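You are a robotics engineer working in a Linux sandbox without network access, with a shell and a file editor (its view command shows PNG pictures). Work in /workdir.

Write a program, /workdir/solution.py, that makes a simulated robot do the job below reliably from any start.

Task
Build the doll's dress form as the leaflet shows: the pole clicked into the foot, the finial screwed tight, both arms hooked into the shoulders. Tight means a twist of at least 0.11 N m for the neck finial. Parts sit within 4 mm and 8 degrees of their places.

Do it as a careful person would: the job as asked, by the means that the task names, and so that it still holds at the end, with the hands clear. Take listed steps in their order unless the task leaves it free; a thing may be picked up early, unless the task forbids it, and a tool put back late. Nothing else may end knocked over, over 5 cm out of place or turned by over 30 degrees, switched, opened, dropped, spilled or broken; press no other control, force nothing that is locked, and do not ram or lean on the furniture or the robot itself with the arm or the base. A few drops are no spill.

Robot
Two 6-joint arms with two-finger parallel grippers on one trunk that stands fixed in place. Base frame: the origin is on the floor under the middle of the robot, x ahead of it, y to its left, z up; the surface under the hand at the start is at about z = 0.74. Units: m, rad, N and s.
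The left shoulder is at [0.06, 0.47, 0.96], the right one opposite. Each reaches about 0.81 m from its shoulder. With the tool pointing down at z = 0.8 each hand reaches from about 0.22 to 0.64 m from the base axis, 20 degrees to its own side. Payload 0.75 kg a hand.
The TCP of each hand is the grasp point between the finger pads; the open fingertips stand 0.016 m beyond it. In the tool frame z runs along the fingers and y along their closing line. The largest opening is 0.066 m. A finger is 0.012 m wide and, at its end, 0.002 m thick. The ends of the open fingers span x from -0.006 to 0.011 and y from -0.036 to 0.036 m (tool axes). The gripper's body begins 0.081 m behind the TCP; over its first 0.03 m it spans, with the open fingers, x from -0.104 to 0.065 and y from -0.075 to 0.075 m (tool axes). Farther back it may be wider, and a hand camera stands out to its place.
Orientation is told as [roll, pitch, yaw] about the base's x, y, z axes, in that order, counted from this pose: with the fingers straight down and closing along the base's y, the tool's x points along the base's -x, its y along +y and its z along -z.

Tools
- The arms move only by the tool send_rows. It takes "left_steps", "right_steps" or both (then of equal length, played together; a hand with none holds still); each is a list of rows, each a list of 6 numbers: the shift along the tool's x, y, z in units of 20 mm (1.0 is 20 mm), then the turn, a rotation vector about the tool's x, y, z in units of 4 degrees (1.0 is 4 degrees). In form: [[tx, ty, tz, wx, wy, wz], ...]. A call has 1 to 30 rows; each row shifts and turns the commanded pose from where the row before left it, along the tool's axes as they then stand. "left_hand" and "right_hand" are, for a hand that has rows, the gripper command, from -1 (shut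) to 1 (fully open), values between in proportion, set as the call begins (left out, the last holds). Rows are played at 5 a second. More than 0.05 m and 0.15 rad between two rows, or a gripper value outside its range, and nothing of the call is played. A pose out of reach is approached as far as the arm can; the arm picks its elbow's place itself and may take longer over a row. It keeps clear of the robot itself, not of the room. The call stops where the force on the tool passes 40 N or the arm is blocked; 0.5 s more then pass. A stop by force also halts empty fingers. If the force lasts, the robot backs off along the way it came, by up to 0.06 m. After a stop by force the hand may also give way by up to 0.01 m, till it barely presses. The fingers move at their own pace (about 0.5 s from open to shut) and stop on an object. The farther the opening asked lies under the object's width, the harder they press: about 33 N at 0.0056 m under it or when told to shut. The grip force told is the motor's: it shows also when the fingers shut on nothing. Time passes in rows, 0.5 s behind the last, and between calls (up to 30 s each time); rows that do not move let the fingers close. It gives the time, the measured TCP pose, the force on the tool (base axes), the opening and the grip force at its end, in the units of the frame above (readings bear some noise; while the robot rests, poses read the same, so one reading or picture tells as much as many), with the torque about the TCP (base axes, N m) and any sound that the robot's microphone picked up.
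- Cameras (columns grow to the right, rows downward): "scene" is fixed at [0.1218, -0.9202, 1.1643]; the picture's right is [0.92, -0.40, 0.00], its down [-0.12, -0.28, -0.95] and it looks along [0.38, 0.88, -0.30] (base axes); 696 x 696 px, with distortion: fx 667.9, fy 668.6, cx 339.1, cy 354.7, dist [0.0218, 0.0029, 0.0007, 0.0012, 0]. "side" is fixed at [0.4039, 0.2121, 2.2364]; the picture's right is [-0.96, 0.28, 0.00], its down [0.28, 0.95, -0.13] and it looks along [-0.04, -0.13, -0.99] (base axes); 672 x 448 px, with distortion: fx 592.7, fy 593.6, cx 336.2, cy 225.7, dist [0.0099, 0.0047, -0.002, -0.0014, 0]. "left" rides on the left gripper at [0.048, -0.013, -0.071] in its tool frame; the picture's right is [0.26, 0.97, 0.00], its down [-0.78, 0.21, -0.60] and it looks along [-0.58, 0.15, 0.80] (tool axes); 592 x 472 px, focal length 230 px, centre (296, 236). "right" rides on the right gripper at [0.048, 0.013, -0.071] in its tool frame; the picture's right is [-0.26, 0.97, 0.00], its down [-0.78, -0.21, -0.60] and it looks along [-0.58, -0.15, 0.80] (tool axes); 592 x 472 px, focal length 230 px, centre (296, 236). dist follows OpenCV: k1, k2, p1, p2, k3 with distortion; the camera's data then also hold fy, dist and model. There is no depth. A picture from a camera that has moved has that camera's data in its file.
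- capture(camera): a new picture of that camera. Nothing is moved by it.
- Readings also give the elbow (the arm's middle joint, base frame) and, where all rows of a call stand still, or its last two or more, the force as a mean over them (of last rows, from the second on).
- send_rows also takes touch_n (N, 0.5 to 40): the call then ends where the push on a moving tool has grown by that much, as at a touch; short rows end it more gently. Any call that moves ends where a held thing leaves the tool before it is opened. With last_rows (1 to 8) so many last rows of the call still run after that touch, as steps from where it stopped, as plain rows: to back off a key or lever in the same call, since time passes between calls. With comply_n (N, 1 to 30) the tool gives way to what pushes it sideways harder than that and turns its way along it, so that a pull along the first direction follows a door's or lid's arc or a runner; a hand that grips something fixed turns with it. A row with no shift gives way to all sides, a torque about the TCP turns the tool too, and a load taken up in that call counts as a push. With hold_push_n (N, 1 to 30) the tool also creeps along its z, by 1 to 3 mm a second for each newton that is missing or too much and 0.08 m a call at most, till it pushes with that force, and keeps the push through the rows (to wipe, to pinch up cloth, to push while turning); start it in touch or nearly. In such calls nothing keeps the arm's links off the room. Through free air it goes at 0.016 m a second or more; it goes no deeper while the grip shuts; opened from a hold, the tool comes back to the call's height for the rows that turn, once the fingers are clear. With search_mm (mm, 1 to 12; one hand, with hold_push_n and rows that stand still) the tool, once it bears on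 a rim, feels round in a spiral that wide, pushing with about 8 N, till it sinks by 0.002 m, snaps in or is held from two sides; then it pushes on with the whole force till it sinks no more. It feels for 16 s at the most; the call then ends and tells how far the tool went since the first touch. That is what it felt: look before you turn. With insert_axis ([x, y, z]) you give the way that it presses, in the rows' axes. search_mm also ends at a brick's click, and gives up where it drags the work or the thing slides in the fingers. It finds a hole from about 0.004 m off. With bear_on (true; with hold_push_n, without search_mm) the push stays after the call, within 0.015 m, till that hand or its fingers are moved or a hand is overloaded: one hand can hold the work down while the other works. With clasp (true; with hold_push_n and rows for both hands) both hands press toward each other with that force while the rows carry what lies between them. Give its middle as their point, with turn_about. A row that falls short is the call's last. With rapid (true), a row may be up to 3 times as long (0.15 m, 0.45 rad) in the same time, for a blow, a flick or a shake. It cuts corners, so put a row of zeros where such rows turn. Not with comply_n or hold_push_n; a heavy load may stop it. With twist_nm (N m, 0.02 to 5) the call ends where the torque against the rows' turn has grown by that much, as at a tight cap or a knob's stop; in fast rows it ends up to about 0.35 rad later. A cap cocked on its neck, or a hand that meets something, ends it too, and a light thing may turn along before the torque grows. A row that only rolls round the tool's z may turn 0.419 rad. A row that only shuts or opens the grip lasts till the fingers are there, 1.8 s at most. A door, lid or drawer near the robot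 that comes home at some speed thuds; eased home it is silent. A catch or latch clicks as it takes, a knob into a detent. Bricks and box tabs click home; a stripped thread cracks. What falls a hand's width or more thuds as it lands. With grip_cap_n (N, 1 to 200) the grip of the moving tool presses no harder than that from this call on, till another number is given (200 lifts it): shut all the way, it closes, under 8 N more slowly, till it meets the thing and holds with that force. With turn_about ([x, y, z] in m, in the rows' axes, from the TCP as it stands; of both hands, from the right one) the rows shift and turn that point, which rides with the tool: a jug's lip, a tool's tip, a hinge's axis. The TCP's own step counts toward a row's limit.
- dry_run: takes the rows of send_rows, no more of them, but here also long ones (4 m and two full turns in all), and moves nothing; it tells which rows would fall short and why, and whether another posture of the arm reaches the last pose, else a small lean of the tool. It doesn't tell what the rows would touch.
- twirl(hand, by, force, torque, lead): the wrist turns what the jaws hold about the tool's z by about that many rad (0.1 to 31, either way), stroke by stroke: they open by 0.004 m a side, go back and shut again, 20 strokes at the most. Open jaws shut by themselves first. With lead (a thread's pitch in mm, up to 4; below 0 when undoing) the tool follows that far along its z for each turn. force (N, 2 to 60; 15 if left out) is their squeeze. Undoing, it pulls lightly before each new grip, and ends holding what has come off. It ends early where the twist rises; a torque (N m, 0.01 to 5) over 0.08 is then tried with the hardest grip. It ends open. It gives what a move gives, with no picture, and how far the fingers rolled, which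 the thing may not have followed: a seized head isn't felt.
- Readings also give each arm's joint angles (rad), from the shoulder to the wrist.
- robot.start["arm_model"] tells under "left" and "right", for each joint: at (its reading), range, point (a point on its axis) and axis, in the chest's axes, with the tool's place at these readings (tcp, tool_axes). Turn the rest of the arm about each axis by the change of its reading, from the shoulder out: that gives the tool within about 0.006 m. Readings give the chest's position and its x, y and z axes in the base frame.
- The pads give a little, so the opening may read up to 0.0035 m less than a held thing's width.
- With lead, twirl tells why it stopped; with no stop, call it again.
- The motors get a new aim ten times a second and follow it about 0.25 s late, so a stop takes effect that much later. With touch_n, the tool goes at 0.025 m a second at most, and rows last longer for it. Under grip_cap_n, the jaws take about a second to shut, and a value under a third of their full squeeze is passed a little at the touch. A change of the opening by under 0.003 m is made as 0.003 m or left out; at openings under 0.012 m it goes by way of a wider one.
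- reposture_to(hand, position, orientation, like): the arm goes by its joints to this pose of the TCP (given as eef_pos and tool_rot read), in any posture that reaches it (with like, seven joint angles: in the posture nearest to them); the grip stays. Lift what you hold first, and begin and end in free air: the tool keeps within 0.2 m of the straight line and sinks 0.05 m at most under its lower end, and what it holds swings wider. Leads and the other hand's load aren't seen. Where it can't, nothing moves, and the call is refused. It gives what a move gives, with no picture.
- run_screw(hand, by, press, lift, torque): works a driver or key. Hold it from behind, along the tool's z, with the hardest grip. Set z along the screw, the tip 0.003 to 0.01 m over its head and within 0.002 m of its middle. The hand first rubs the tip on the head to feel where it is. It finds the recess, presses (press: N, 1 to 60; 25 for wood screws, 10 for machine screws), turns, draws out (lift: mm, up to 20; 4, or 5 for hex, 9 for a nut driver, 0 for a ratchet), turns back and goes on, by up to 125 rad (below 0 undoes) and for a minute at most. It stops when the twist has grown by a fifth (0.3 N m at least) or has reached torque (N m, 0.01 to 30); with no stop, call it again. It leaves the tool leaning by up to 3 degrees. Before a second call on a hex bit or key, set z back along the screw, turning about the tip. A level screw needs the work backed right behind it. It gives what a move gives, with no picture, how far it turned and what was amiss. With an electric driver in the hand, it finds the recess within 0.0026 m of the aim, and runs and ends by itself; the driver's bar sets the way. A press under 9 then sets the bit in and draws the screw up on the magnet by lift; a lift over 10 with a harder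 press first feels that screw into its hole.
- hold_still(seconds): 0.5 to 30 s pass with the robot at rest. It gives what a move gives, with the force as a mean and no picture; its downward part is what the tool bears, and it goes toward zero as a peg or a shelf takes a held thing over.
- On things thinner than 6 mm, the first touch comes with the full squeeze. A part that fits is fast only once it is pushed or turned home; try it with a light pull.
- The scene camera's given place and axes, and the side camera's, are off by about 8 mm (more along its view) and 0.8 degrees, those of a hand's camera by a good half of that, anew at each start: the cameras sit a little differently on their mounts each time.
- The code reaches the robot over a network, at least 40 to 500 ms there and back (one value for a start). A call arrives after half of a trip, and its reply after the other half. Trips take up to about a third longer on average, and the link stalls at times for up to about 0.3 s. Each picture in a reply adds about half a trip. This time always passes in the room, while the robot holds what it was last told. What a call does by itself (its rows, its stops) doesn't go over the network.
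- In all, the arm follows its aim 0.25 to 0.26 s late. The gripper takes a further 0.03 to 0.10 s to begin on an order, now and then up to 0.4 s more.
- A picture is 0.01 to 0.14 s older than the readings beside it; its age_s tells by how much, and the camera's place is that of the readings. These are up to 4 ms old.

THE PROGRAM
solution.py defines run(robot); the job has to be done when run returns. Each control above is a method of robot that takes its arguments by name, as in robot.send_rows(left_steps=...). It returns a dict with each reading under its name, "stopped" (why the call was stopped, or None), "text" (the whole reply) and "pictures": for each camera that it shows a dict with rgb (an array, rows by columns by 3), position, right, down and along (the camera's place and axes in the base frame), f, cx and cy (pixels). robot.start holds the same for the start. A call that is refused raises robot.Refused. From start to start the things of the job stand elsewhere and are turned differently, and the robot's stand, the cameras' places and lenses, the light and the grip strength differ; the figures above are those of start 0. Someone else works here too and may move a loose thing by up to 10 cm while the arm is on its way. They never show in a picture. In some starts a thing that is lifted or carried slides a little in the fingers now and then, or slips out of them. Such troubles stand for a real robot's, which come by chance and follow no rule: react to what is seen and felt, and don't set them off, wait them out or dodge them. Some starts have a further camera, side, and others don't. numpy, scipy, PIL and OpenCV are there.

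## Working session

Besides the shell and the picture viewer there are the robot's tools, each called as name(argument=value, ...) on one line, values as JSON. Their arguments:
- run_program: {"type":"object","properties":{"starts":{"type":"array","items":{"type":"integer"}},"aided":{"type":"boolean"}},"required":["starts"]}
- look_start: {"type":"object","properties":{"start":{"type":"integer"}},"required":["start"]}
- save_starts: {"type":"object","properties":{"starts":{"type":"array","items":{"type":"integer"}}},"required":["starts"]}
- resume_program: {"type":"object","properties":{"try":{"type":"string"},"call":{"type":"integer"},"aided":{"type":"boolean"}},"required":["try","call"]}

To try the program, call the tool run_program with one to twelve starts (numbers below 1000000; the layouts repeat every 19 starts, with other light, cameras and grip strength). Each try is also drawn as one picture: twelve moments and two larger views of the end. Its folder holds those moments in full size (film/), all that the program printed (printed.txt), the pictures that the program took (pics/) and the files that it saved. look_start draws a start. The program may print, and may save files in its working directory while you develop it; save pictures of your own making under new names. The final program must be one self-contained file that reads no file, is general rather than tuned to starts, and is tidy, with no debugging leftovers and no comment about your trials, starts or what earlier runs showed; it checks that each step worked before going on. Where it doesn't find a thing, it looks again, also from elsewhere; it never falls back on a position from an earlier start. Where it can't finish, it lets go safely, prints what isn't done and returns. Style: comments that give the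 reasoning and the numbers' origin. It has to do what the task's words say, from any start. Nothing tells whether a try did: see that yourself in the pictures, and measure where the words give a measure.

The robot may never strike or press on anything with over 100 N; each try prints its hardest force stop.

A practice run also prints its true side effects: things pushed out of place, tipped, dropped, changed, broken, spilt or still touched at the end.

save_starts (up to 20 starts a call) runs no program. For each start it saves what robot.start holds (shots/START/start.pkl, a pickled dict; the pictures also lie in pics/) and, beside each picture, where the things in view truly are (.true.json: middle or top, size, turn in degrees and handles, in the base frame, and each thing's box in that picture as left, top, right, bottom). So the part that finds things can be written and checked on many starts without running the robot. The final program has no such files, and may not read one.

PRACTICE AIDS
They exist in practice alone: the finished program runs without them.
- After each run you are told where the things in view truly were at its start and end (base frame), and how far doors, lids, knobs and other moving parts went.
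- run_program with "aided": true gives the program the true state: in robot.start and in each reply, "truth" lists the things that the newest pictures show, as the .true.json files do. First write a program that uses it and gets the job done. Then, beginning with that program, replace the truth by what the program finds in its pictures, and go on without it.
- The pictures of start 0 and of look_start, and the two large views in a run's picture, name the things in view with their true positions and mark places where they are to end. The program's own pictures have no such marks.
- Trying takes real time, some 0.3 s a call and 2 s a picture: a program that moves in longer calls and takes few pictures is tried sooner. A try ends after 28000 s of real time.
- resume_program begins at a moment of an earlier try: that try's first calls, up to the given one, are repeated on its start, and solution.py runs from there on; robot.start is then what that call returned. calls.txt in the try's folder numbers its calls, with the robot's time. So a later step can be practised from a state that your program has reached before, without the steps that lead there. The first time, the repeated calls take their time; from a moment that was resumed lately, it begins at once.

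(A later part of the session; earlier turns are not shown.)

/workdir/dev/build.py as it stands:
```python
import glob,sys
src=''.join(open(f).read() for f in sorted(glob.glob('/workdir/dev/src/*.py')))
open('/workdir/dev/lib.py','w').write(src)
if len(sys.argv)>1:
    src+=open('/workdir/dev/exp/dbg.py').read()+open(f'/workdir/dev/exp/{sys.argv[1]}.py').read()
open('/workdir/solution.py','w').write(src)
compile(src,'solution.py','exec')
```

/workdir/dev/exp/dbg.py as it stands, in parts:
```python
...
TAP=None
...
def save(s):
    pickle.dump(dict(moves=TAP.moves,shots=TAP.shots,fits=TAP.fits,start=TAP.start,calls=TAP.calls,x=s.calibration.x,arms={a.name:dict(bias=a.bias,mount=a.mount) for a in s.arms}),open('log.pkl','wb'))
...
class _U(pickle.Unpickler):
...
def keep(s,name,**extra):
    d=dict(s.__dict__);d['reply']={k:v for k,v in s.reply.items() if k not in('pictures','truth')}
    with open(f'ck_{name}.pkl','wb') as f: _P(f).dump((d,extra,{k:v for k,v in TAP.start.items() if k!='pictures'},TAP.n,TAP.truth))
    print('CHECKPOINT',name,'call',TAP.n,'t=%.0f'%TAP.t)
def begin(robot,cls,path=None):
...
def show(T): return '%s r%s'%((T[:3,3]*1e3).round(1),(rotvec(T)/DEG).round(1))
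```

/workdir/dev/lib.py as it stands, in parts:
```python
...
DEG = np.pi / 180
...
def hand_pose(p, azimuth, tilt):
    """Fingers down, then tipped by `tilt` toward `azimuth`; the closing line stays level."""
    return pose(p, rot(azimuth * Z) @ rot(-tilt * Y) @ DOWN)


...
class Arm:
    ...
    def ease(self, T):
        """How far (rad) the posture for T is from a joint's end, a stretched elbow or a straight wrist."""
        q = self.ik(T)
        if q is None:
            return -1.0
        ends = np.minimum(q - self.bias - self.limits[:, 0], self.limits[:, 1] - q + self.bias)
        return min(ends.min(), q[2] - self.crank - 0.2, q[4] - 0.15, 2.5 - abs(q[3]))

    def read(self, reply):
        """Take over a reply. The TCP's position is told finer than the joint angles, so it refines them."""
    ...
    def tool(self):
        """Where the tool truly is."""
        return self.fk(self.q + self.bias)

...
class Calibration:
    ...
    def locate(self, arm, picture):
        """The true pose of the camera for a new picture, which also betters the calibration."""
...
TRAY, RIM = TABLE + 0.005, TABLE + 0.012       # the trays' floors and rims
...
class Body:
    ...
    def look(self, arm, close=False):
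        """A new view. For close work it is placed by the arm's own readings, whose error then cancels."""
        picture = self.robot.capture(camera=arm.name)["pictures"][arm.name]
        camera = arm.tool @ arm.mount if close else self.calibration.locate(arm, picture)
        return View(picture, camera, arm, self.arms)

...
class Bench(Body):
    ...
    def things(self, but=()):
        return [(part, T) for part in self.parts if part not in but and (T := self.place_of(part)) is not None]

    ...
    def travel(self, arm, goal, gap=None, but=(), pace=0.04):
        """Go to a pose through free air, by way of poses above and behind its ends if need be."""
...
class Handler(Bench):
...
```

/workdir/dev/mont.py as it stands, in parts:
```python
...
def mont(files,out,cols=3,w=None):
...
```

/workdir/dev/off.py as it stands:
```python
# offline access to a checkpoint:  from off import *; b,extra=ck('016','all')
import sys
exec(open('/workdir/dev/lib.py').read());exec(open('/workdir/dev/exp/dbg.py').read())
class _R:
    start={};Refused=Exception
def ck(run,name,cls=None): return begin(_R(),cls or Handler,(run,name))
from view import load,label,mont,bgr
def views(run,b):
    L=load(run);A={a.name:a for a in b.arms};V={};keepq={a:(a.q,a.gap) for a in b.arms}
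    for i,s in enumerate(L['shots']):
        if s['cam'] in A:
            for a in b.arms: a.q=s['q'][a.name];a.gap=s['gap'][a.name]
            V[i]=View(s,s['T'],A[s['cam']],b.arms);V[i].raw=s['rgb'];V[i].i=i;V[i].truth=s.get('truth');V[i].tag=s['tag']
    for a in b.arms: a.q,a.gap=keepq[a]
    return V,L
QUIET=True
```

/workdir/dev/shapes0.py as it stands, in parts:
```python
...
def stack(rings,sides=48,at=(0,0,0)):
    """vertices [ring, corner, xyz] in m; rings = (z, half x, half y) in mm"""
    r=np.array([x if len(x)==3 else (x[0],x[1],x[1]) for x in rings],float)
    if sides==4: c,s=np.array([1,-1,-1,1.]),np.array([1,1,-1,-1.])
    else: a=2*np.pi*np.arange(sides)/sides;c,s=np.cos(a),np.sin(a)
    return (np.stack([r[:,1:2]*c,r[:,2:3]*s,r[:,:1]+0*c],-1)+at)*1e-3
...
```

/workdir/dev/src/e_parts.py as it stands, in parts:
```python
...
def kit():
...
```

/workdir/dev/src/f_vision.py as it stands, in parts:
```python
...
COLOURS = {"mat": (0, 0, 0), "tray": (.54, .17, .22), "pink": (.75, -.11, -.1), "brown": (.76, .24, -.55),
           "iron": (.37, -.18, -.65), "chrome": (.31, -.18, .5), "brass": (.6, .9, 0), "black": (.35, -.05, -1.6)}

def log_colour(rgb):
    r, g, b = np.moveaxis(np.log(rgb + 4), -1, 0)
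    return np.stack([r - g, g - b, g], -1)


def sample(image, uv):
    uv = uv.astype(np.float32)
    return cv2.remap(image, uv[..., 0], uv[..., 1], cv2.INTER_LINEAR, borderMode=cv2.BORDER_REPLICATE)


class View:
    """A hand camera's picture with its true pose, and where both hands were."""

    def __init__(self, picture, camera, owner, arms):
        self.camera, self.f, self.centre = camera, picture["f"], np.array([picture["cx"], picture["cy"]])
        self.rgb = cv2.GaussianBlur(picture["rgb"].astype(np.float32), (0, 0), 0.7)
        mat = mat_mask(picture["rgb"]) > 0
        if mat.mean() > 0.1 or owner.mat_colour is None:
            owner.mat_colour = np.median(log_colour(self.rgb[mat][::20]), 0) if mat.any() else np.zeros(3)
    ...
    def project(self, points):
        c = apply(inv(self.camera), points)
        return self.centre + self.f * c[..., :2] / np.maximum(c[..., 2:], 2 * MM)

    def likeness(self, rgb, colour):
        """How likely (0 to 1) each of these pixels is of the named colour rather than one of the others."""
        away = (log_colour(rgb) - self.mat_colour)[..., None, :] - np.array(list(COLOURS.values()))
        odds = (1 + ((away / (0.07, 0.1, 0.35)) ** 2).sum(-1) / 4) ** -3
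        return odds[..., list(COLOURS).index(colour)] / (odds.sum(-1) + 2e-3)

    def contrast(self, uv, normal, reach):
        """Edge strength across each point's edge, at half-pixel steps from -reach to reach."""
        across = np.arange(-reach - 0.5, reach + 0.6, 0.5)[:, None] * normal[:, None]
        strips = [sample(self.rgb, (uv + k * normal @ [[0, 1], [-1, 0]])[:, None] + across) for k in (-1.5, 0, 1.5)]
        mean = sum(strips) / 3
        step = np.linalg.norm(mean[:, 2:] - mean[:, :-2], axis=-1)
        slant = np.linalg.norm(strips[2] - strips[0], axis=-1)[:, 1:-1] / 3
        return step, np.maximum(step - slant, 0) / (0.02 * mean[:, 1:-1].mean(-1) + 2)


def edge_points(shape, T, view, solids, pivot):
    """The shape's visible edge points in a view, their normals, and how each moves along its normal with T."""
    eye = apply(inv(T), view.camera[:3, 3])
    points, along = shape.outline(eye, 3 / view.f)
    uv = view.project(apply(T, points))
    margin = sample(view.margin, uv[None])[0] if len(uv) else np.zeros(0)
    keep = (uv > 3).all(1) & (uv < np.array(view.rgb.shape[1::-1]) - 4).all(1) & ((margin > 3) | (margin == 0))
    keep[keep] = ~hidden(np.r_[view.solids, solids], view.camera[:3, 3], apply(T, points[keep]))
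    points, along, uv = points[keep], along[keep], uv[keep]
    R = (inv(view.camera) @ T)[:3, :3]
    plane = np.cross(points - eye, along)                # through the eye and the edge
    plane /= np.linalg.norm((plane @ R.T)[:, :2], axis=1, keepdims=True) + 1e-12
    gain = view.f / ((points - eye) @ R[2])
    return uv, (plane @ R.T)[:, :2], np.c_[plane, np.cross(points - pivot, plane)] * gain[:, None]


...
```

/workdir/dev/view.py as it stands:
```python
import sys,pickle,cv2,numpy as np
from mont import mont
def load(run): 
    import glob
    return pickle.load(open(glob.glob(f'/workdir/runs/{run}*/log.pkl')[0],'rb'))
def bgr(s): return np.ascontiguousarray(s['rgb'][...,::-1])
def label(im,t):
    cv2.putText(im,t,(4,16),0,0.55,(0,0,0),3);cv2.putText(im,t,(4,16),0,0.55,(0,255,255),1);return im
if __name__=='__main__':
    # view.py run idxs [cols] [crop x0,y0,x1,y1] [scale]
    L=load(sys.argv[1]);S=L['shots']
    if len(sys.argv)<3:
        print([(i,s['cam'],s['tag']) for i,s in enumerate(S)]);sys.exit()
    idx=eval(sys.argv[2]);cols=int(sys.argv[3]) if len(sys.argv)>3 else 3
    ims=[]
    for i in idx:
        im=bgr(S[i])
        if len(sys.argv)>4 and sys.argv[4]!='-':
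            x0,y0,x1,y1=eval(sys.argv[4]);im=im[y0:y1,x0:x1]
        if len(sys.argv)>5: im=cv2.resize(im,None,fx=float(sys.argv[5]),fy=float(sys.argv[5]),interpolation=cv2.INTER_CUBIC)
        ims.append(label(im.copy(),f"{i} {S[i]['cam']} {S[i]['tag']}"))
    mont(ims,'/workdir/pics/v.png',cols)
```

View /workdir/pics/v.png

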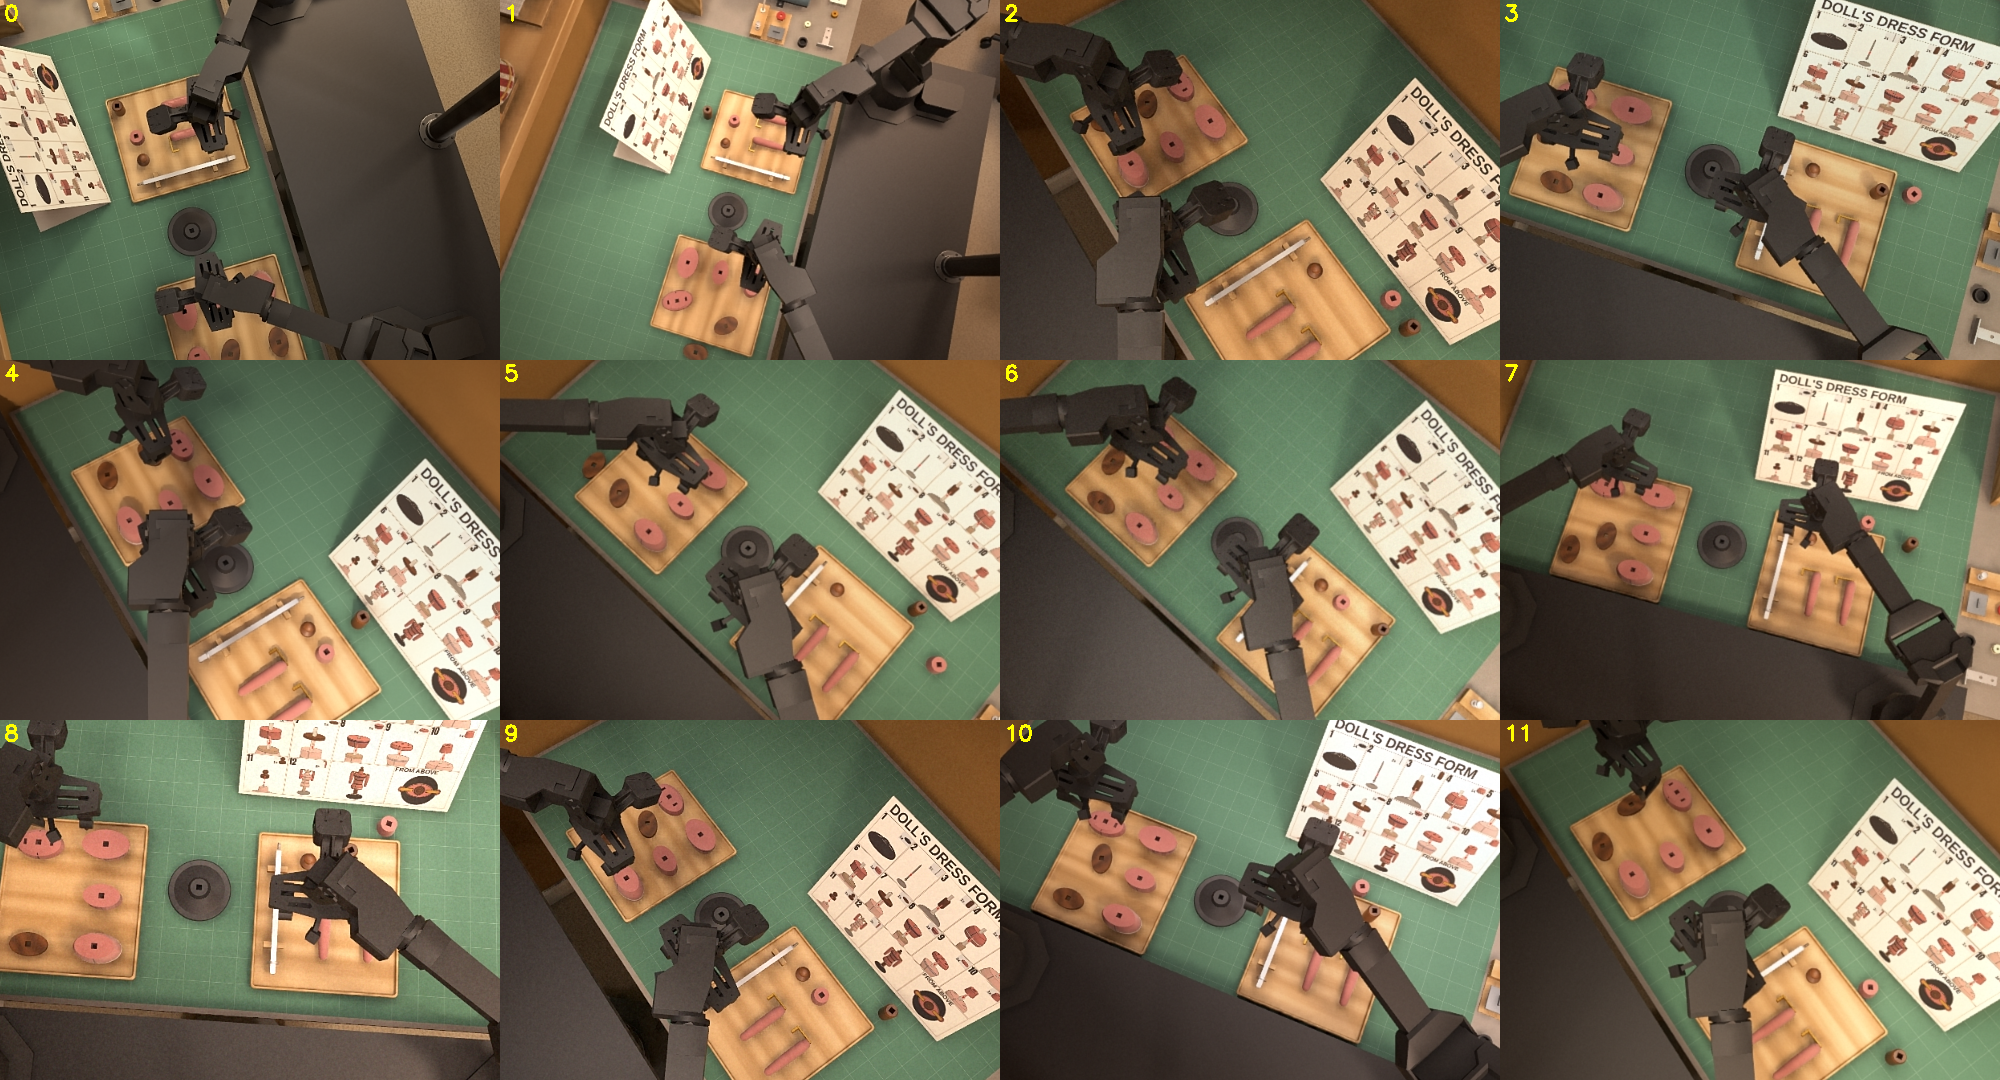

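```bash
cd /workdir/dev; cat > exp/e8.py <<'E'
def run(robot):
    b,_=begin(robot,Handler);L,R=b.arms
    try:
        for a in b.arms: b.calibration.locate(a,robot.start['pictures'][a.name])
        for a in(R,L):
            s=-a.side
            for x,y,z,az,t in[(.33,.3,.97,-20,0),(.42,.38,.92,20,-20),(.44,.2,.92,10,5),(.40,.16,.90,-40,-15),(.42,.25,.88,-70,20),(.3,.4,.88,10,25)]:
                T=hand_pose((x,y*s,z),az*s*DEG,t*DEG)
                if a.ease(T)<0.05: print('ease',x,y,a.ease(T))
                b.travel(a,T);b.look(a)
        keep(b,'survey');print(len(b.calibration.sights))
    except Exception: traceback.print_exc(file=sys.stdout)
    save(b)
E
python3 build.py e8
```

```text
(no output)
```

run_program(starts=[1,2,3,5,8,13,15,10], aided=true)

```text
start 1: the program ran to its end; ended at 42 s after 24 calls; force stops 0; side effects: none; picture: runs/025_start1/film.png
truly, at the start (base frame, m): dress form foot middle [0.43, 0.01, 0.754], turned -90.0 degrees; pole sleeve middle [0.582, -0.277, 0.765], turned -15.0 degrees; hip block middle [0.3, 0.195, 0.768], turned -90.0 degrees; waist disc middle [0.341, 0.337, 0.749], turned 38.0 degrees; waist block middle [0.4, 0.195, 0.759], turned -90.0 degrees; waist disc middle [0.404, 0.433, 0.744], turned -176.0 degrees; chest block middle [0.5, 0.195, 0.763], turned -90.0 degrees; shoulder block middle [0.498, 0.309, 0.755], turned 28.0 degrees; neck block middle [0.493, -0.279, 0.757], turned 42.0 degrees; padded arm middle [0.365, -0.223, 0.753], turned -90.0 degrees; padded arm middle [0.365, -0.308, 0.753], turned -90.0 degrees; square pole middle [0.402, -0.14, 0.762], turned -90.0 degrees; neck finial middle [0.5, -0.2, 0.761], turned -90.0 degrees; form block tray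 middle [0.4, 0.26, 0.746], turned -90.0 degrees; form fittings tray middle [0.4, -0.24, 0.748], turned -90.0 degrees
truly, at the end (base frame, m): dress form foot middle [0.43, 0.01, 0.754], turned -90.0 degrees; pole sleeve middle [0.582, -0.277, 0.765], turned -15.0 degrees; hip block middle [0.3, 0.195, 0.768], turned -90.0 degrees; waist disc middle [0.341, 0.337, 0.749], turned 38.0 degrees; waist block middle [0.4, 0.195, 0.759], turned -90.0 degrees; waist disc middle [0.404, 0.433, 0.744], turned -176.0 degrees; chest block middle [0.5, 0.195, 0.763], turned -90.0 degrees; shoulder block middle [0.498, 0.309, 0.755], turned 28.0 degrees; neck block middle [0.493, -0.279, 0.757], turned 42.0 degrees; padded arm middle [0.365, -0.223, 0.753], turned -90.0 degrees; padded arm middle [0.365, -0.308, 0.753], turned -90.0 degrees; square pole middle [0.402, -0.14, 0.762], turned -90.0 degrees; neck finial middle [0.5, -0.2, 0.761], turned -90.0 degrees; form block tray middle [0.4, 0.26, 0.746], turned -90.0 degrees; form fittings tray middle [0.4, -0.24, 0.748], turned -90.0 degrees; bobbin case middle [0.35, -0.62, 0.747], turned -90.0 degrees
CHECKPOINT survey call 24 t=42
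13

start 2: the program ran to its end; ended at 45 s after 24 calls; force stops 0; side effects: none; picture: runs/025_start2/film.png
truly, at the start (base frame, m): dress form foot middle [0.48, 0.01, 0.754], turned -90.0 degrees; pole sleeve middle [0.631, -0.392, 0.765], turned 12.0 degrees; hip block middle [0.35, 0.195, 0.768], turned -90.0 degrees; waist disc middle [0.36, 0.336, 0.749], turned 158.0 degrees; waist block middle [0.45, 0.195, 0.759], turned -90.0 degrees; waist disc middle [0.461, 0.327, 0.749], turned 59.0 degrees; chest block middle [0.55, 0.195, 0.763], turned -90.0 degrees; shoulder block middle [0.55, 0.33, 0.755], turned -90.0 degrees; neck block middle [0.643, -0.331, 0.752], turned -19.0 degrees; padded arm middle [0.415, -0.223, 0.753], turned -90.0 degrees; padded arm middle [0.415, -0.308, 0.753], turned -90.0 degrees; square pole middle [0.452, -0.14, 0.762], turned -90.0 degrees; neck finial middle [0.55, -0.2, 0.761], turned -90.0 degrees; form block tray middle [0.45, 0.26, 0.746], turned -90.0 degrees; form fittings tray middle [0.45, -0.24, 0.748], turned -90.0 degrees
truly, at the end (base frame, m): dress form foot middle [0.48, 0.01, 0.754], turned -90.0 degrees; pole sleeve middle [0.631, -0.392, 0.765], turned 12.0 degrees; hip block middle [0.35, 0.195, 0.768], turned -90.0 degrees; waist disc middle [0.36, 0.336, 0.749], turned 158.0 degrees; waist block middle [0.45, 0.195, 0.759], turned -90.0 degrees; waist disc middle [0.461, 0.327, 0.749], turned 59.0 degrees; chest block middle [0.55, 0.195, 0.763], turned -90.0 degrees; shoulder block middle [0.55, 0.33, 0.755], turned -90.0 degrees; neck block middle [0.643, -0.331, 0.752], turned -19.0 degrees; padded arm middle [0.415, -0.223, 0.753], turned -90.0 degrees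; padded arm middle [0.415, -0.308, 0.753], turned -90.0 degrees; square pole middle [0.452, -0.14, 0.762], turned -90.0 degrees; neck finial middle [0.55, -0.2, 0.761], turned -90.0 degrees; form block tray middle [0.45, 0.26, 0.746], turned -90.0 degrees; form fittings tray middle [0.45, -0.24, 0.748], turned -90.0 degrees; bobbin case middle [0.4, -0.62, 0.747], turned -90.0 degrees
CHECKPOINT survey call 24 t=45
10

start 3: the program ran to its end; ended at 39 s after 24 calls; force stops 0; side effects: none; picture: runs/025_start3/film.png
truly, at the start (base frame, m): dress form foot middle [0.43, 0.01, 0.754], turned -90.0 degrees; pole sleeve middle [0.494, -0.347, 0.77], turned -105.0 degrees; hip block middle [0.298, 0.216, 0.768], turned -89.0 degrees; waist disc middle [0.299, 0.328, 0.749], turned 89.0 degrees; waist block middle [0.398, 0.217, 0.759], turned -89.0 degrees; waist disc middle [0.401, 0.377, 0.749], turned 136.0 degrees; chest block middle [0.498, 0.219, 0.763], turned -89.0 degrees; shoulder block middle [0.496, 0.354, 0.755], turned -89.0 degrees; neck block middle [0.514, -0.423, 0.752], turned -122.0 degrees; padded arm middle [0.365, -0.223, 0.753], turned -90.0 degrees; padded arm middle [0.365, -0.308, 0.753], turned -90.0 degrees; square pole middle [0.402, -0.14, 0.762], turned -90.0 degrees; neck finial middle [0.5, -0.2, 0.761], turned -90.0 degrees; form block tray middle [0.397, 0.282, 0.746], turned -89.0 degrees; form fittings tray middle [0.4, -0.24, 0.748], turned -90.0 degrees; leaflet middle [0.693, -0.299, 0.873], turned -90.0 degrees
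truly, at the end (base frame, m): dress form foot middle [0.43, 0.01, 0.754], turned -90.0 degrees; pole sleeve middle [0.494, -0.347, 0.77], turned -105.0 degrees; hip block middle [0.298, 0.216, 0.768], turned -89.0 degrees; waist disc middle [0.299, 0.328, 0.749], turned 89.0 degrees; waist block middle [0.398, 0.217, 0.759], turned -89.0 degrees; waist disc middle [0.401, 0.377, 0.749], turned 136.0 degrees; chest block middle [0.498, 0.219, 0.763], turned -89.0 degrees; shoulder block middle [0.496, 0.354, 0.755], turned -89.0 degrees; neck block middle [0.514, -0.423, 0.752], turned -122.0 degrees; padded arm middle [0.365, -0.223, 0.753], turned -90.0 degrees; padded arm middle [0.365, -0.308, 0.753], turned -90.0 degrees; square pole middle [0.402, -0.14, 0.762], turned -90.0 degrees; neck finial middle [0.5, -0.2, 0.761], turned -90.0 degrees; form block tray middle [0.397, 0.282, 0.746], turned -89.0 degrees; form fittings tray middle [0.4, -0.24, 0.748], turned -90.0 degrees; bobbin case middle [0.35, -0.62, 0.747], turned -90.0 degrees
CHECKPOINT survey call 24 t=39
10

start 5: the program ran to its end; ended at 40 s after 24 calls; force stops 0; side effects: none; picture: runs/025_start5/film.png
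truly, at the start (base frame, m): dress form foot middle [0.43, 0.01, 0.754], turned -90.0 degrees; pole sleeve middle [0.583, -0.356, 0.765], turned -13.0 degrees; hip block middle [0.3, 0.195, 0.768], turned -90.0 degrees; waist disc middle [0.335, 0.425, 0.744], turned -166.0 degrees; waist block middle [0.4, 0.195, 0.759], turned -90.0 degrees; waist disc middle [0.326, 0.327, 0.749], turned -145.0 degrees; chest block middle [0.5, 0.195, 0.763], turned -90.0 degrees; shoulder block middle [0.5, 0.33, 0.755], turned -90.0 degrees; neck block middle [0.519, -0.464, 0.752], turned 46.0 degrees; padded arm middle [0.365, -0.223, 0.753], turned -90.0 degrees; padded arm middle [0.365, -0.308, 0.753], turned -90.0 degrees; square pole middle [0.402, -0.14, 0.762], turned -90.0 degrees; neck finial middle [0.5, -0.2, 0.761], turned -90.0 degrees; form block tray middle [0.4, 0.26, 0.746], turned -90.0 degrees; form fittings tray middle [0.4, -0.24, 0.748], turned -90.0 degrees
truly, at the end (base frame, m): dress form foot middle [0.43, 0.01, 0.754], turned -90.0 degrees; pole sleeve middle [0.583, -0.356, 0.765], turned -13.0 degrees; hip block middle [0.3, 0.195, 0.768], turned -90.0 degrees; waist disc middle [0.335, 0.425, 0.744], turned -166.0 degrees; waist block middle [0.4, 0.195, 0.759], turned -90.0 degrees; waist disc middle [0.326, 0.327, 0.749], turned -145.0 degrees; chest block middle [0.5, 0.195, 0.763], turned -90.0 degrees; shoulder block middle [0.5, 0.33, 0.755], turned -90.0 degrees; neck block middle [0.519, -0.464, 0.752], turned 46.0 degrees; padded arm middle [0.365, -0.223, 0.753], turned -90.0 degrees; padded arm middle [0.365, -0.308, 0.753], turned -90.0 degrees; square pole middle [0.402, -0.14, 0.762], turned -90.0 degrees; neck finial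 middle [0.5, -0.2, 0.761], turned -90.0 degrees; form block tray middle [0.4, 0.26, 0.746], turned -90.0 degrees; form fittings tray middle [0.4, -0.24, 0.748], turned -90.0 degrees; bobbin case middle [0.35, -0.62, 0.747], turned -90.0 degrees
CHECKPOINT survey call 24 t=40
11

start 8: the program ran to its end; ended at 43 s after 24 calls; force stops 0; side effects: none; picture: runs/025_start8/film.png
truly, at the start (base frame, m): dress form foot middle [0.43, 0.11, 0.754], turned -90.0 degrees; pole sleeve middle [0.515, -0.174, 0.77], turned -154.0 degrees; hip block middle [0.3, 0.295, 0.768], turned -90.0 degrees; waist disc middle [0.3, 0.43, 0.749], turned -90.0 degrees; waist block middle [0.4, 0.295, 0.759], turned -90.0 degrees; waist disc middle [0.346, 0.533, 0.744], turned -171.0 degrees; chest block middle [0.5, 0.295, 0.763], turned -90.0 degrees; shoulder block middle [0.5, 0.43, 0.755], turned -90.0 degrees; neck block middle [0.583, -0.254, 0.752], turned 164.0 degrees; padded arm middle [0.365, -0.123, 0.753], turned -90.0 degrees; padded arm middle [0.365, -0.208, 0.753], turned -90.0 degrees; square pole middle [0.402, -0.04, 0.762], turned -90.0 degrees; neck finial middle [0.5, -0.1, 0.761], turned -90.0 degrees; form block tray middle [0.4, 0.36, 0.746], turned -90.0 degrees; form fittings tray middle [0.4, -0.14, 0.748], turned -90.0 degrees; leaflet middle [0.725, -0.167, 0.873], turned -92.0 degrees
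truly, at the end (base frame, m): dress form foot middle [0.43, 0.11, 0.754], turned -90.0 degrees; pole sleeve middle [0.515, -0.174, 0.77], turned -154.0 degrees; hip block middle [0.3, 0.295, 0.768], turned -90.0 degrees; waist disc middle [0.3, 0.43, 0.749], turned -90.0 degrees; waist block middle [0.4, 0.295, 0.759], turned -90.0 degrees; waist disc middle [0.346, 0.533, 0.744], turned -171.0 degrees; chest block middle [0.5, 0.295, 0.763], turned -90.0 degrees; shoulder block middle [0.5, 0.43, 0.755], turned -90.0 degrees; neck block middle [0.583, -0.254, 0.752], turned 164.0 degrees; padded arm middle [0.365, -0.123, 0.753], turned -90.0 degrees; padded arm middle [0.365, -0.208, 0.753], turned -90.0 degrees; square pole middle [0.402, -0.04, 0.762], turned -90.0 degrees; neck finial middle [0.5, -0.1, 0.761], turned -90.0 degrees; form block tray middle [0.4, 0.36, 0.746], turned -90.0 degrees; bobbin case middle [0.35, -0.52, 0.747], turned -90.0 degrees; hem guide middle [0.275, -0.564, 0.748], turned -90.0 degrees
CHECKPOINT survey call 24 t=42
13

start 13: the program ran to its end; ended at 42 s after 24 calls; force stops 0; side effects: none; picture: runs/025_start13/film.png
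truly, at the start (base frame, m): dress form foot middle [0.53, 0.06, 0.754], turned -90.0 degrees; pole sleeve middle [0.639, -0.387, 0.765], turned 135.0 degrees; hip block middle [0.4, 0.245, 0.768], turned -90.0 degrees; waist disc middle [0.444, 0.385, 0.749], turned -98.0 degrees; waist block middle [0.5, 0.245, 0.759], turned -90.0 degrees; waist disc middle [0.521, 0.408, 0.749], turned 89.0 degrees; chest block middle [0.6, 0.245, 0.763], turned -90.0 degrees; shoulder block middle [0.601, 0.396, 0.755], turned -93.0 degrees; neck block middle [0.618, -0.223, 0.757], turned 88.0 degrees; padded arm middle [0.465, -0.172, 0.753], turned -90.0 degrees; padded arm middle [0.465, -0.257, 0.753], turned -90.0 degrees; square pole middle [0.502, -0.09, 0.762], turned -90.0 degrees; neck finial middle [0.6, -0.15, 0.761], turned -90.0 degrees; form block tray middle [0.5, 0.31, 0.746], turned -90.0 degrees; form fittings tray middle [0.5, -0.19, 0.748], turned -90.0 degrees
truly, at the end (base frame, m): dress form foot middle [0.53, 0.06, 0.754], turned -90.0 degrees; pole sleeve middle [0.639, -0.387, 0.765], turned 135.0 degrees; hip block middle [0.4, 0.245, 0.768], turned -90.0 degrees; waist disc middle [0.444, 0.385, 0.749], turned -98.0 degrees; waist block middle [0.5, 0.245, 0.759], turned -90.0 degrees; waist disc middle [0.521, 0.408, 0.749], turned 89.0 degrees; chest block middle [0.6, 0.245, 0.763], turned -90.0 degrees; shoulder block middle [0.601, 0.396, 0.755], turned -93.0 degrees; neck block middle [0.618, -0.223, 0.757], turned 88.0 degrees; padded arm middle [0.465, -0.172, 0.753], turned -90.0 degrees; padded arm middle [0.465, -0.257, 0.753], turned -90.0 degrees; square pole middle [0.502, -0.09, 0.762], turned -90.0 degrees; neck finial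 middle [0.6, -0.15, 0.761], turned -90.0 degrees; hem guide middle [0.375, -0.614, 0.748], turned -90.0 degrees; form block tray middle [0.5, 0.31, 0.746], turned -90.0 degrees; bobbin case middle [0.45, -0.57, 0.747], turned -90.0 degrees
CHECKPOINT survey call 24 t=42
13

start 15: the program ran to its end; ended at 41 s after 24 calls; force stops 0; side effects: none; picture: runs/025_start15/film.png
truly, at the start (base frame, m): dress form foot middle [0.53, 0.01, 0.754], turned -90.0 degrees; pole sleeve middle [0.635, -0.325, 0.77], turned -120.0 degrees; hip block middle [0.4, 0.195, 0.768], turned -90.0 degrees; waist disc middle [0.478, 0.338, 0.749], turned -34.0 degrees; waist block middle [0.5, 0.195, 0.759], turned -90.0 degrees; waist disc middle [0.539, 0.431, 0.744], turned -159.0 degrees; chest block middle [0.6, 0.195, 0.763], turned -90.0 degrees; shoulder block middle [0.6, 0.33, 0.755], turned -90.0 degrees; neck block middle [0.6, -0.26, 0.757], turned -90.0 degrees; padded arm middle [0.465, -0.222, 0.753], turned -90.0 degrees; padded arm middle [0.465, -0.307, 0.753], turned -90.0 degrees; square pole middle [0.502, -0.14, 0.762], turned -90.0 degrees; neck finial middle [0.6, -0.2, 0.761], turned -90.0 degrees; form block tray middle [0.5, 0.26, 0.746], turned -90.0 degrees; form fittings tray middle [0.5, -0.24, 0.748], turned -90.0 degrees
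truly, at the end (base frame, m): dress form foot middle [0.53, 0.01, 0.754], turned -90.0 degrees; pole sleeve middle [0.635, -0.325, 0.77], turned -120.0 degrees; hip block middle [0.4, 0.195, 0.768], turned -90.0 degrees; waist disc middle [0.478, 0.338, 0.749], turned -34.0 degrees; waist block middle [0.5, 0.195, 0.759], turned -90.0 degrees; waist disc middle [0.539, 0.431, 0.744], turned -159.0 degrees; chest block middle [0.6, 0.195, 0.763], turned -90.0 degrees; shoulder block middle [0.6, 0.33, 0.755], turned -90.0 degrees; neck block middle [0.6, -0.26, 0.757], turned -90.0 degrees; padded arm middle [0.465, -0.222, 0.753], turned -90.0 degrees; padded arm middle [0.465, -0.307, 0.753], turned -90.0 degrees; square pole middle [0.502, -0.14, 0.762], turned -90.0 degrees; neck finial middle [0.6, -0.2, 0.761], turned -90.0 degrees; form block tray middle [0.5, 0.26, 0.746], turned -90.0 degrees; hem guide middle [0.375, -0.664, 0.748], turned -90.0 degrees; form fittings tray middle [0.5, -0.24, 0.748], turned -90.0 degrees
CHECKPOINT survey call 24 t=40
14

start 10: the program ran to its end; ended at 52 s after 24 calls; force stops 0; side effects: none; picture: runs/025_start10/film.png
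truly, at the start (base frame, m): dress form foot middle [0.38, 0.11, 0.754], turned -90.0 degrees; pole sleeve middle [0.47, -0.212, 0.77], turned -73.0 degrees; hip block middle [0.25, 0.295, 0.768], turned -90.0 degrees; waist disc middle [0.25, 0.43, 0.749], turned -90.0 degrees; waist block middle [0.35, 0.295, 0.759], turned -90.0 degrees; waist disc middle [0.367, 0.403, 0.749], turned -163.0 degrees; chest block middle [0.45, 0.295, 0.763], turned -90.0 degrees; shoulder block middle [0.45, 0.43, 0.755], turned -90.0 degrees; neck block middle [0.527, -0.175, 0.752], turned 25.0 degrees; padded arm middle [0.315, -0.123, 0.753], turned -90.0 degrees; padded arm middle [0.315, -0.208, 0.753], turned -90.0 degrees; square pole middle [0.352, -0.04, 0.762], turned -90.0 degrees; neck finial middle [0.45, -0.1, 0.761], turned -90.0 degrees; form block tray middle [0.35, 0.36, 0.746], turned -90.0 degrees; form fittings tray middle [0.35, -0.14, 0.748], turned -90.0 degrees
truly, at the end (base frame, m): dress form foot middle [0.38, 0.11, 0.754], turned -90.0 degrees; pole sleeve middle [0.47, -0.212, 0.77], turned -73.0 degrees; hip block middle [0.25, 0.295, 0.768], turned -90.0 degrees; waist disc middle [0.25, 0.43, 0.749], turned -90.0 degrees; waist block middle [0.35, 0.295, 0.759], turned -90.0 degrees; waist disc middle [0.367, 0.403, 0.749], turned -163.0 degrees; chest block middle [0.45, 0.295, 0.763], turned -90.0 degrees; shoulder block middle [0.45, 0.43, 0.755], turned -90.0 degrees; neck block middle [0.527, -0.175, 0.752], turned 25.0 degrees; padded arm middle [0.315, -0.123, 0.753], turned -90.0 degrees; padded arm middle [0.315, -0.208, 0.753], turned -90.0 degrees; square pole middle [0.352, -0.04, 0.762], turned -90.0 degrees; neck finial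 middle [0.45, -0.1, 0.761], turned -90.0 degrees; form block tray middle [0.35, 0.36, 0.746], turned -90.0 degrees; bobbin case middle [0.3, -0.52, 0.747], turned -90.0 degrees; bobbin cover middle [0.395, -0.525, 0.758], turned -90.0 degrees
CHECKPOINT survey call 24 t=51
14
```

```bash
ls -dl --time-style=full-iso /workdir/runs/* | tail -9
```

```text
drwxr-xr-x 4 agent agent 4096 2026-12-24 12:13:47.602386254 +0000 /workdir/runs/024_start0
drwxr-xr-x 4 agent agent 4096 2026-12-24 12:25:15.142355377 +0000 /workdir/runs/025_start1
drwxr-xr-x 4 agent agent 4096 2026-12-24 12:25:46.706353960 +0000 /workdir/runs/025_start10
drwxr-xr-x 4 agent agent 4096 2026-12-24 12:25:39.646354277 +0000 /workdir/runs/025_start13
drwxr-xr-x 4 agent agent 4096 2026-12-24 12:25:15.302355370 +0000 /workdir/runs/025_start15
drwxr-xr-x 4 agent agent 4096 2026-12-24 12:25:18.018355248 +0000 /workdir/runs/025_start2
drwxr-xr-x 4 agent agent 4096 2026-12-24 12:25:43.034354125 +0000 /workdir/runs/025_start3
drwxr-xr-x 4 agent agent 4096 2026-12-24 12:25:38.462354330 +0000 /workdir/runs/025_start5
drwxr-xr-x 4 agent agent 4096 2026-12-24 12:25:18.306355235 +0000 /workdir/runs/025_start8
```

```bash
cd /workdir/dev; python3 - <<'E'
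s=open('src/f_vision.py').read()
a=s.index('    def likeness');b=s.index('    def contrast')
s=s[:a]+'''    def votes(self, points):
        """For each point, how likely (0 to 1) its pixel is of each of the COLOURS; all 0 where it doesn't show."""
        uv = self.project(points)
        shown = sample(self.margin, uv) > 2
        away = (log_colour(sample(self.rgb, uv[shown])) - self.mat_colour)[:, None] - np.float32(list(COLOURS.values()))
        odds = (1 + ((away / np.float32((0.07, 0.1, 0.35))) ** 2).sum(-1) / 4) ** -3
        votes = np.zeros((len(points), len(COLOURS)), np.float32)
        votes[shown] = odds / (odds.sum(-1, keepdims=True) + 2e-3)
        return votes

'''+s[b:]
a=s.index('def sample');b=s.index('class View')
s=s[:a]+'''def sample(image, uv):
    """The image at these pixel positions. OpenCV wants them as a table with rows of limited length."""
    count = uv[..., 0].size
    table = np.resize(uv.astype(np.float32), (count // 512 + 1, 512, 2))
    values = cv2.remap(image, table, None, cv2.INTER_LINEAR, borderMode=cv2.BORDER_REPLICATE)
    return values.reshape(-1, *image.shape[2:])[:count].reshape(uv.shape[:-1] + image.shape[2:])


'''+s[b:]
s=s.replace("    margin = sample(view.margin, uv[None])[0] if len(uv) else np.zeros(0)\n","    margin = sample(view.margin, uv)\n")
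s=s.replace('"black": (.35, -.05, -1.6)}','"black": (.35, -.05, -1.6),\n           "paper": (.36, -.05, .75)}')
open('src/f_vision.py','w').write(s)
E
python3 build.py e8
cat > sv.py <<'E'
from off import *
import glob
def survey(k,run='025'):
    b,_=ck(f'{run}_start{k}/','survey') if 0 else begin(type('R',(),dict(start={},Refused=Exception))(),Handler,(f'{run}_start{k}/.' ,'survey')) if 0 else (None,None)
    global TAP
    d,extra,st,n,truth=_U(open(f'/workdir/runs/{run}_start{k}/ck_survey.pkl','rb')).load()
    b=Handler.__new__(Handler);b.__dict__.update(d);L=pickle.load(open(f'/workdir/runs/{run}_start{k}/log.pkl','rb'))
    for p,new in zip(b.parts,kit()): p.__dict__.update(new.__dict__)
    V=[];A={a.name:a for a in b.arms}
    for a in b.arms: a.read(L['start'])
    for a in b.arms: v=View(L['start']['pictures'][a.name],a.tool@a.mount,a,b.arms);v.raw=L['start']['pictures'][a.name]['rgb'];V.append(v)
    for s in L['shots']:
        for a in b.arms: a.q=s['q'][a.name];a.gap=s['gap'][a.name]
        a=A[s['cam']];v=View(s,a.tool@a.mount,a,b.arms);v.raw=s['rgb'];v.grid=s['grid'];V.append(v)
    return b,V,things(L['start']['truth'])
from off import _U
E
cat > t6.py <<'E'
from sv import *
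PAL=np.array([(0,140,0),(90,170,220),(180,105,255),(20,60,130),(110,110,110),(255,255,0),(0,255,255),(40,0,0),(255,255,255)],float)
ims=[]
for k in(1,2,3,5,8,13,15,10):
    b,V,D=survey(k);t=time.time()
    x,y=np.meshgrid(np.arange(.8,.1,-.003),np.arange(.65,-.65,-.003),indexing='ij');P=np.stack([x,y,0*x+TRAY+.004],-1).reshape(-1,3)
    S=sum(v.votes(P) for v in V);print(k,time.time()-t,[int(getattr(v,'grid',2)) for v in V])
    W=S.copy();W[:,:2]*=3;W[:,7]*=.1;W=W**3
    im=(W@PAL/(W.sum(1,keepdims=True)+.3)).reshape(*x.shape,3).astype(np.uint8)
    ims.append(label(cv2.resize(im,None,fx=1.5,fy=1.5),str(k)))
mont(ims,'/workdir/pics/v.png',3)
E
python3 t6.py
```

```text
1 0.23461318016052246 [2, 2, 1, 1, 0, 1, 1, 1, 1, 1, 1, 1, 1, 1]
2 0.20957326889038086 [2, 2, 1, 1, 0, 1, 1, 1, 0, 1, 1, 1, 0, 1]
3 0.20740556716918945 [2, 2, 0, 1, 0, 1, 0, 1, 1, 1, 1, 1, 1, 1]
5 0.20717096328735352 [2, 2, 1, 1, 0, 1, 0, 1, 1, 1, 1, 1, 1, 1]
8 0.20124006271362305 [2, 2, 0, 1, 1, 1, 1, 1, 1, 1, 1, 1, 1, 1]
13 0.22461700439453125 [2, 2, 0, 1, 1, 1, 1, 1, 1, 1, 1, 1, 1, 1]
15 0.2145676612854004 [2, 2, 1, 1, 1, 1, 1, 1, 1, 1, 1, 1, 1, 1]
10 0.2176971435546875 [2, 2, 1, 1, 1, 1, 1, 1, 1, 1, 1, 1, 1, 1]
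```

View /workdir/pics/v.png

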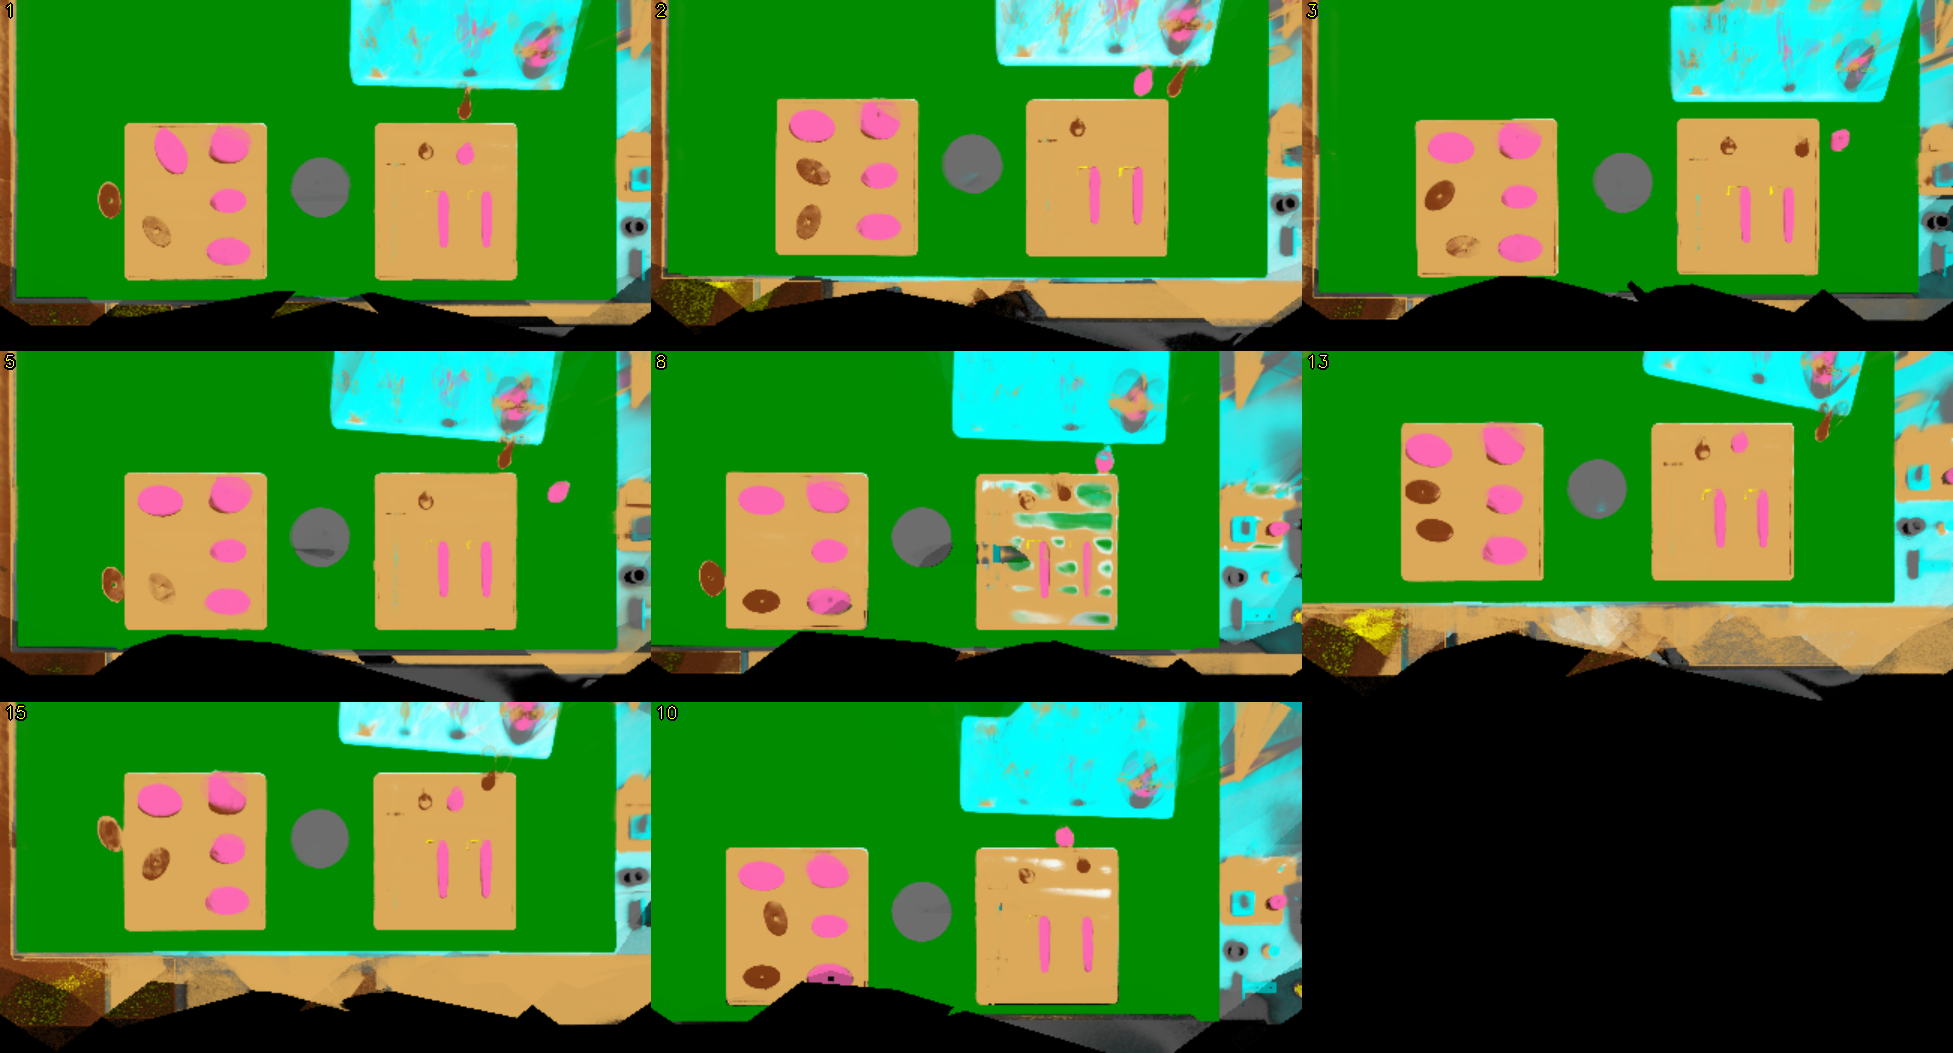

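```bash
cd /workdir/dev; cat > t7.py <<'E'
from sv import *
ims=[]
for k,idx in((5,(8,9,10,12)),(8,(2,3,4,6)),(2,(8,9,4,6))):
    b,V,D=survey(k)
    ims+=[label(np.ascontiguousarray(V[i].raw[:360,46:546,::-1]),f'{k} {i}') for i in idx]
mont(ims,'/workdir/pics/v.png',4)
E
python3 t7.py
```

```text
(no output)
```

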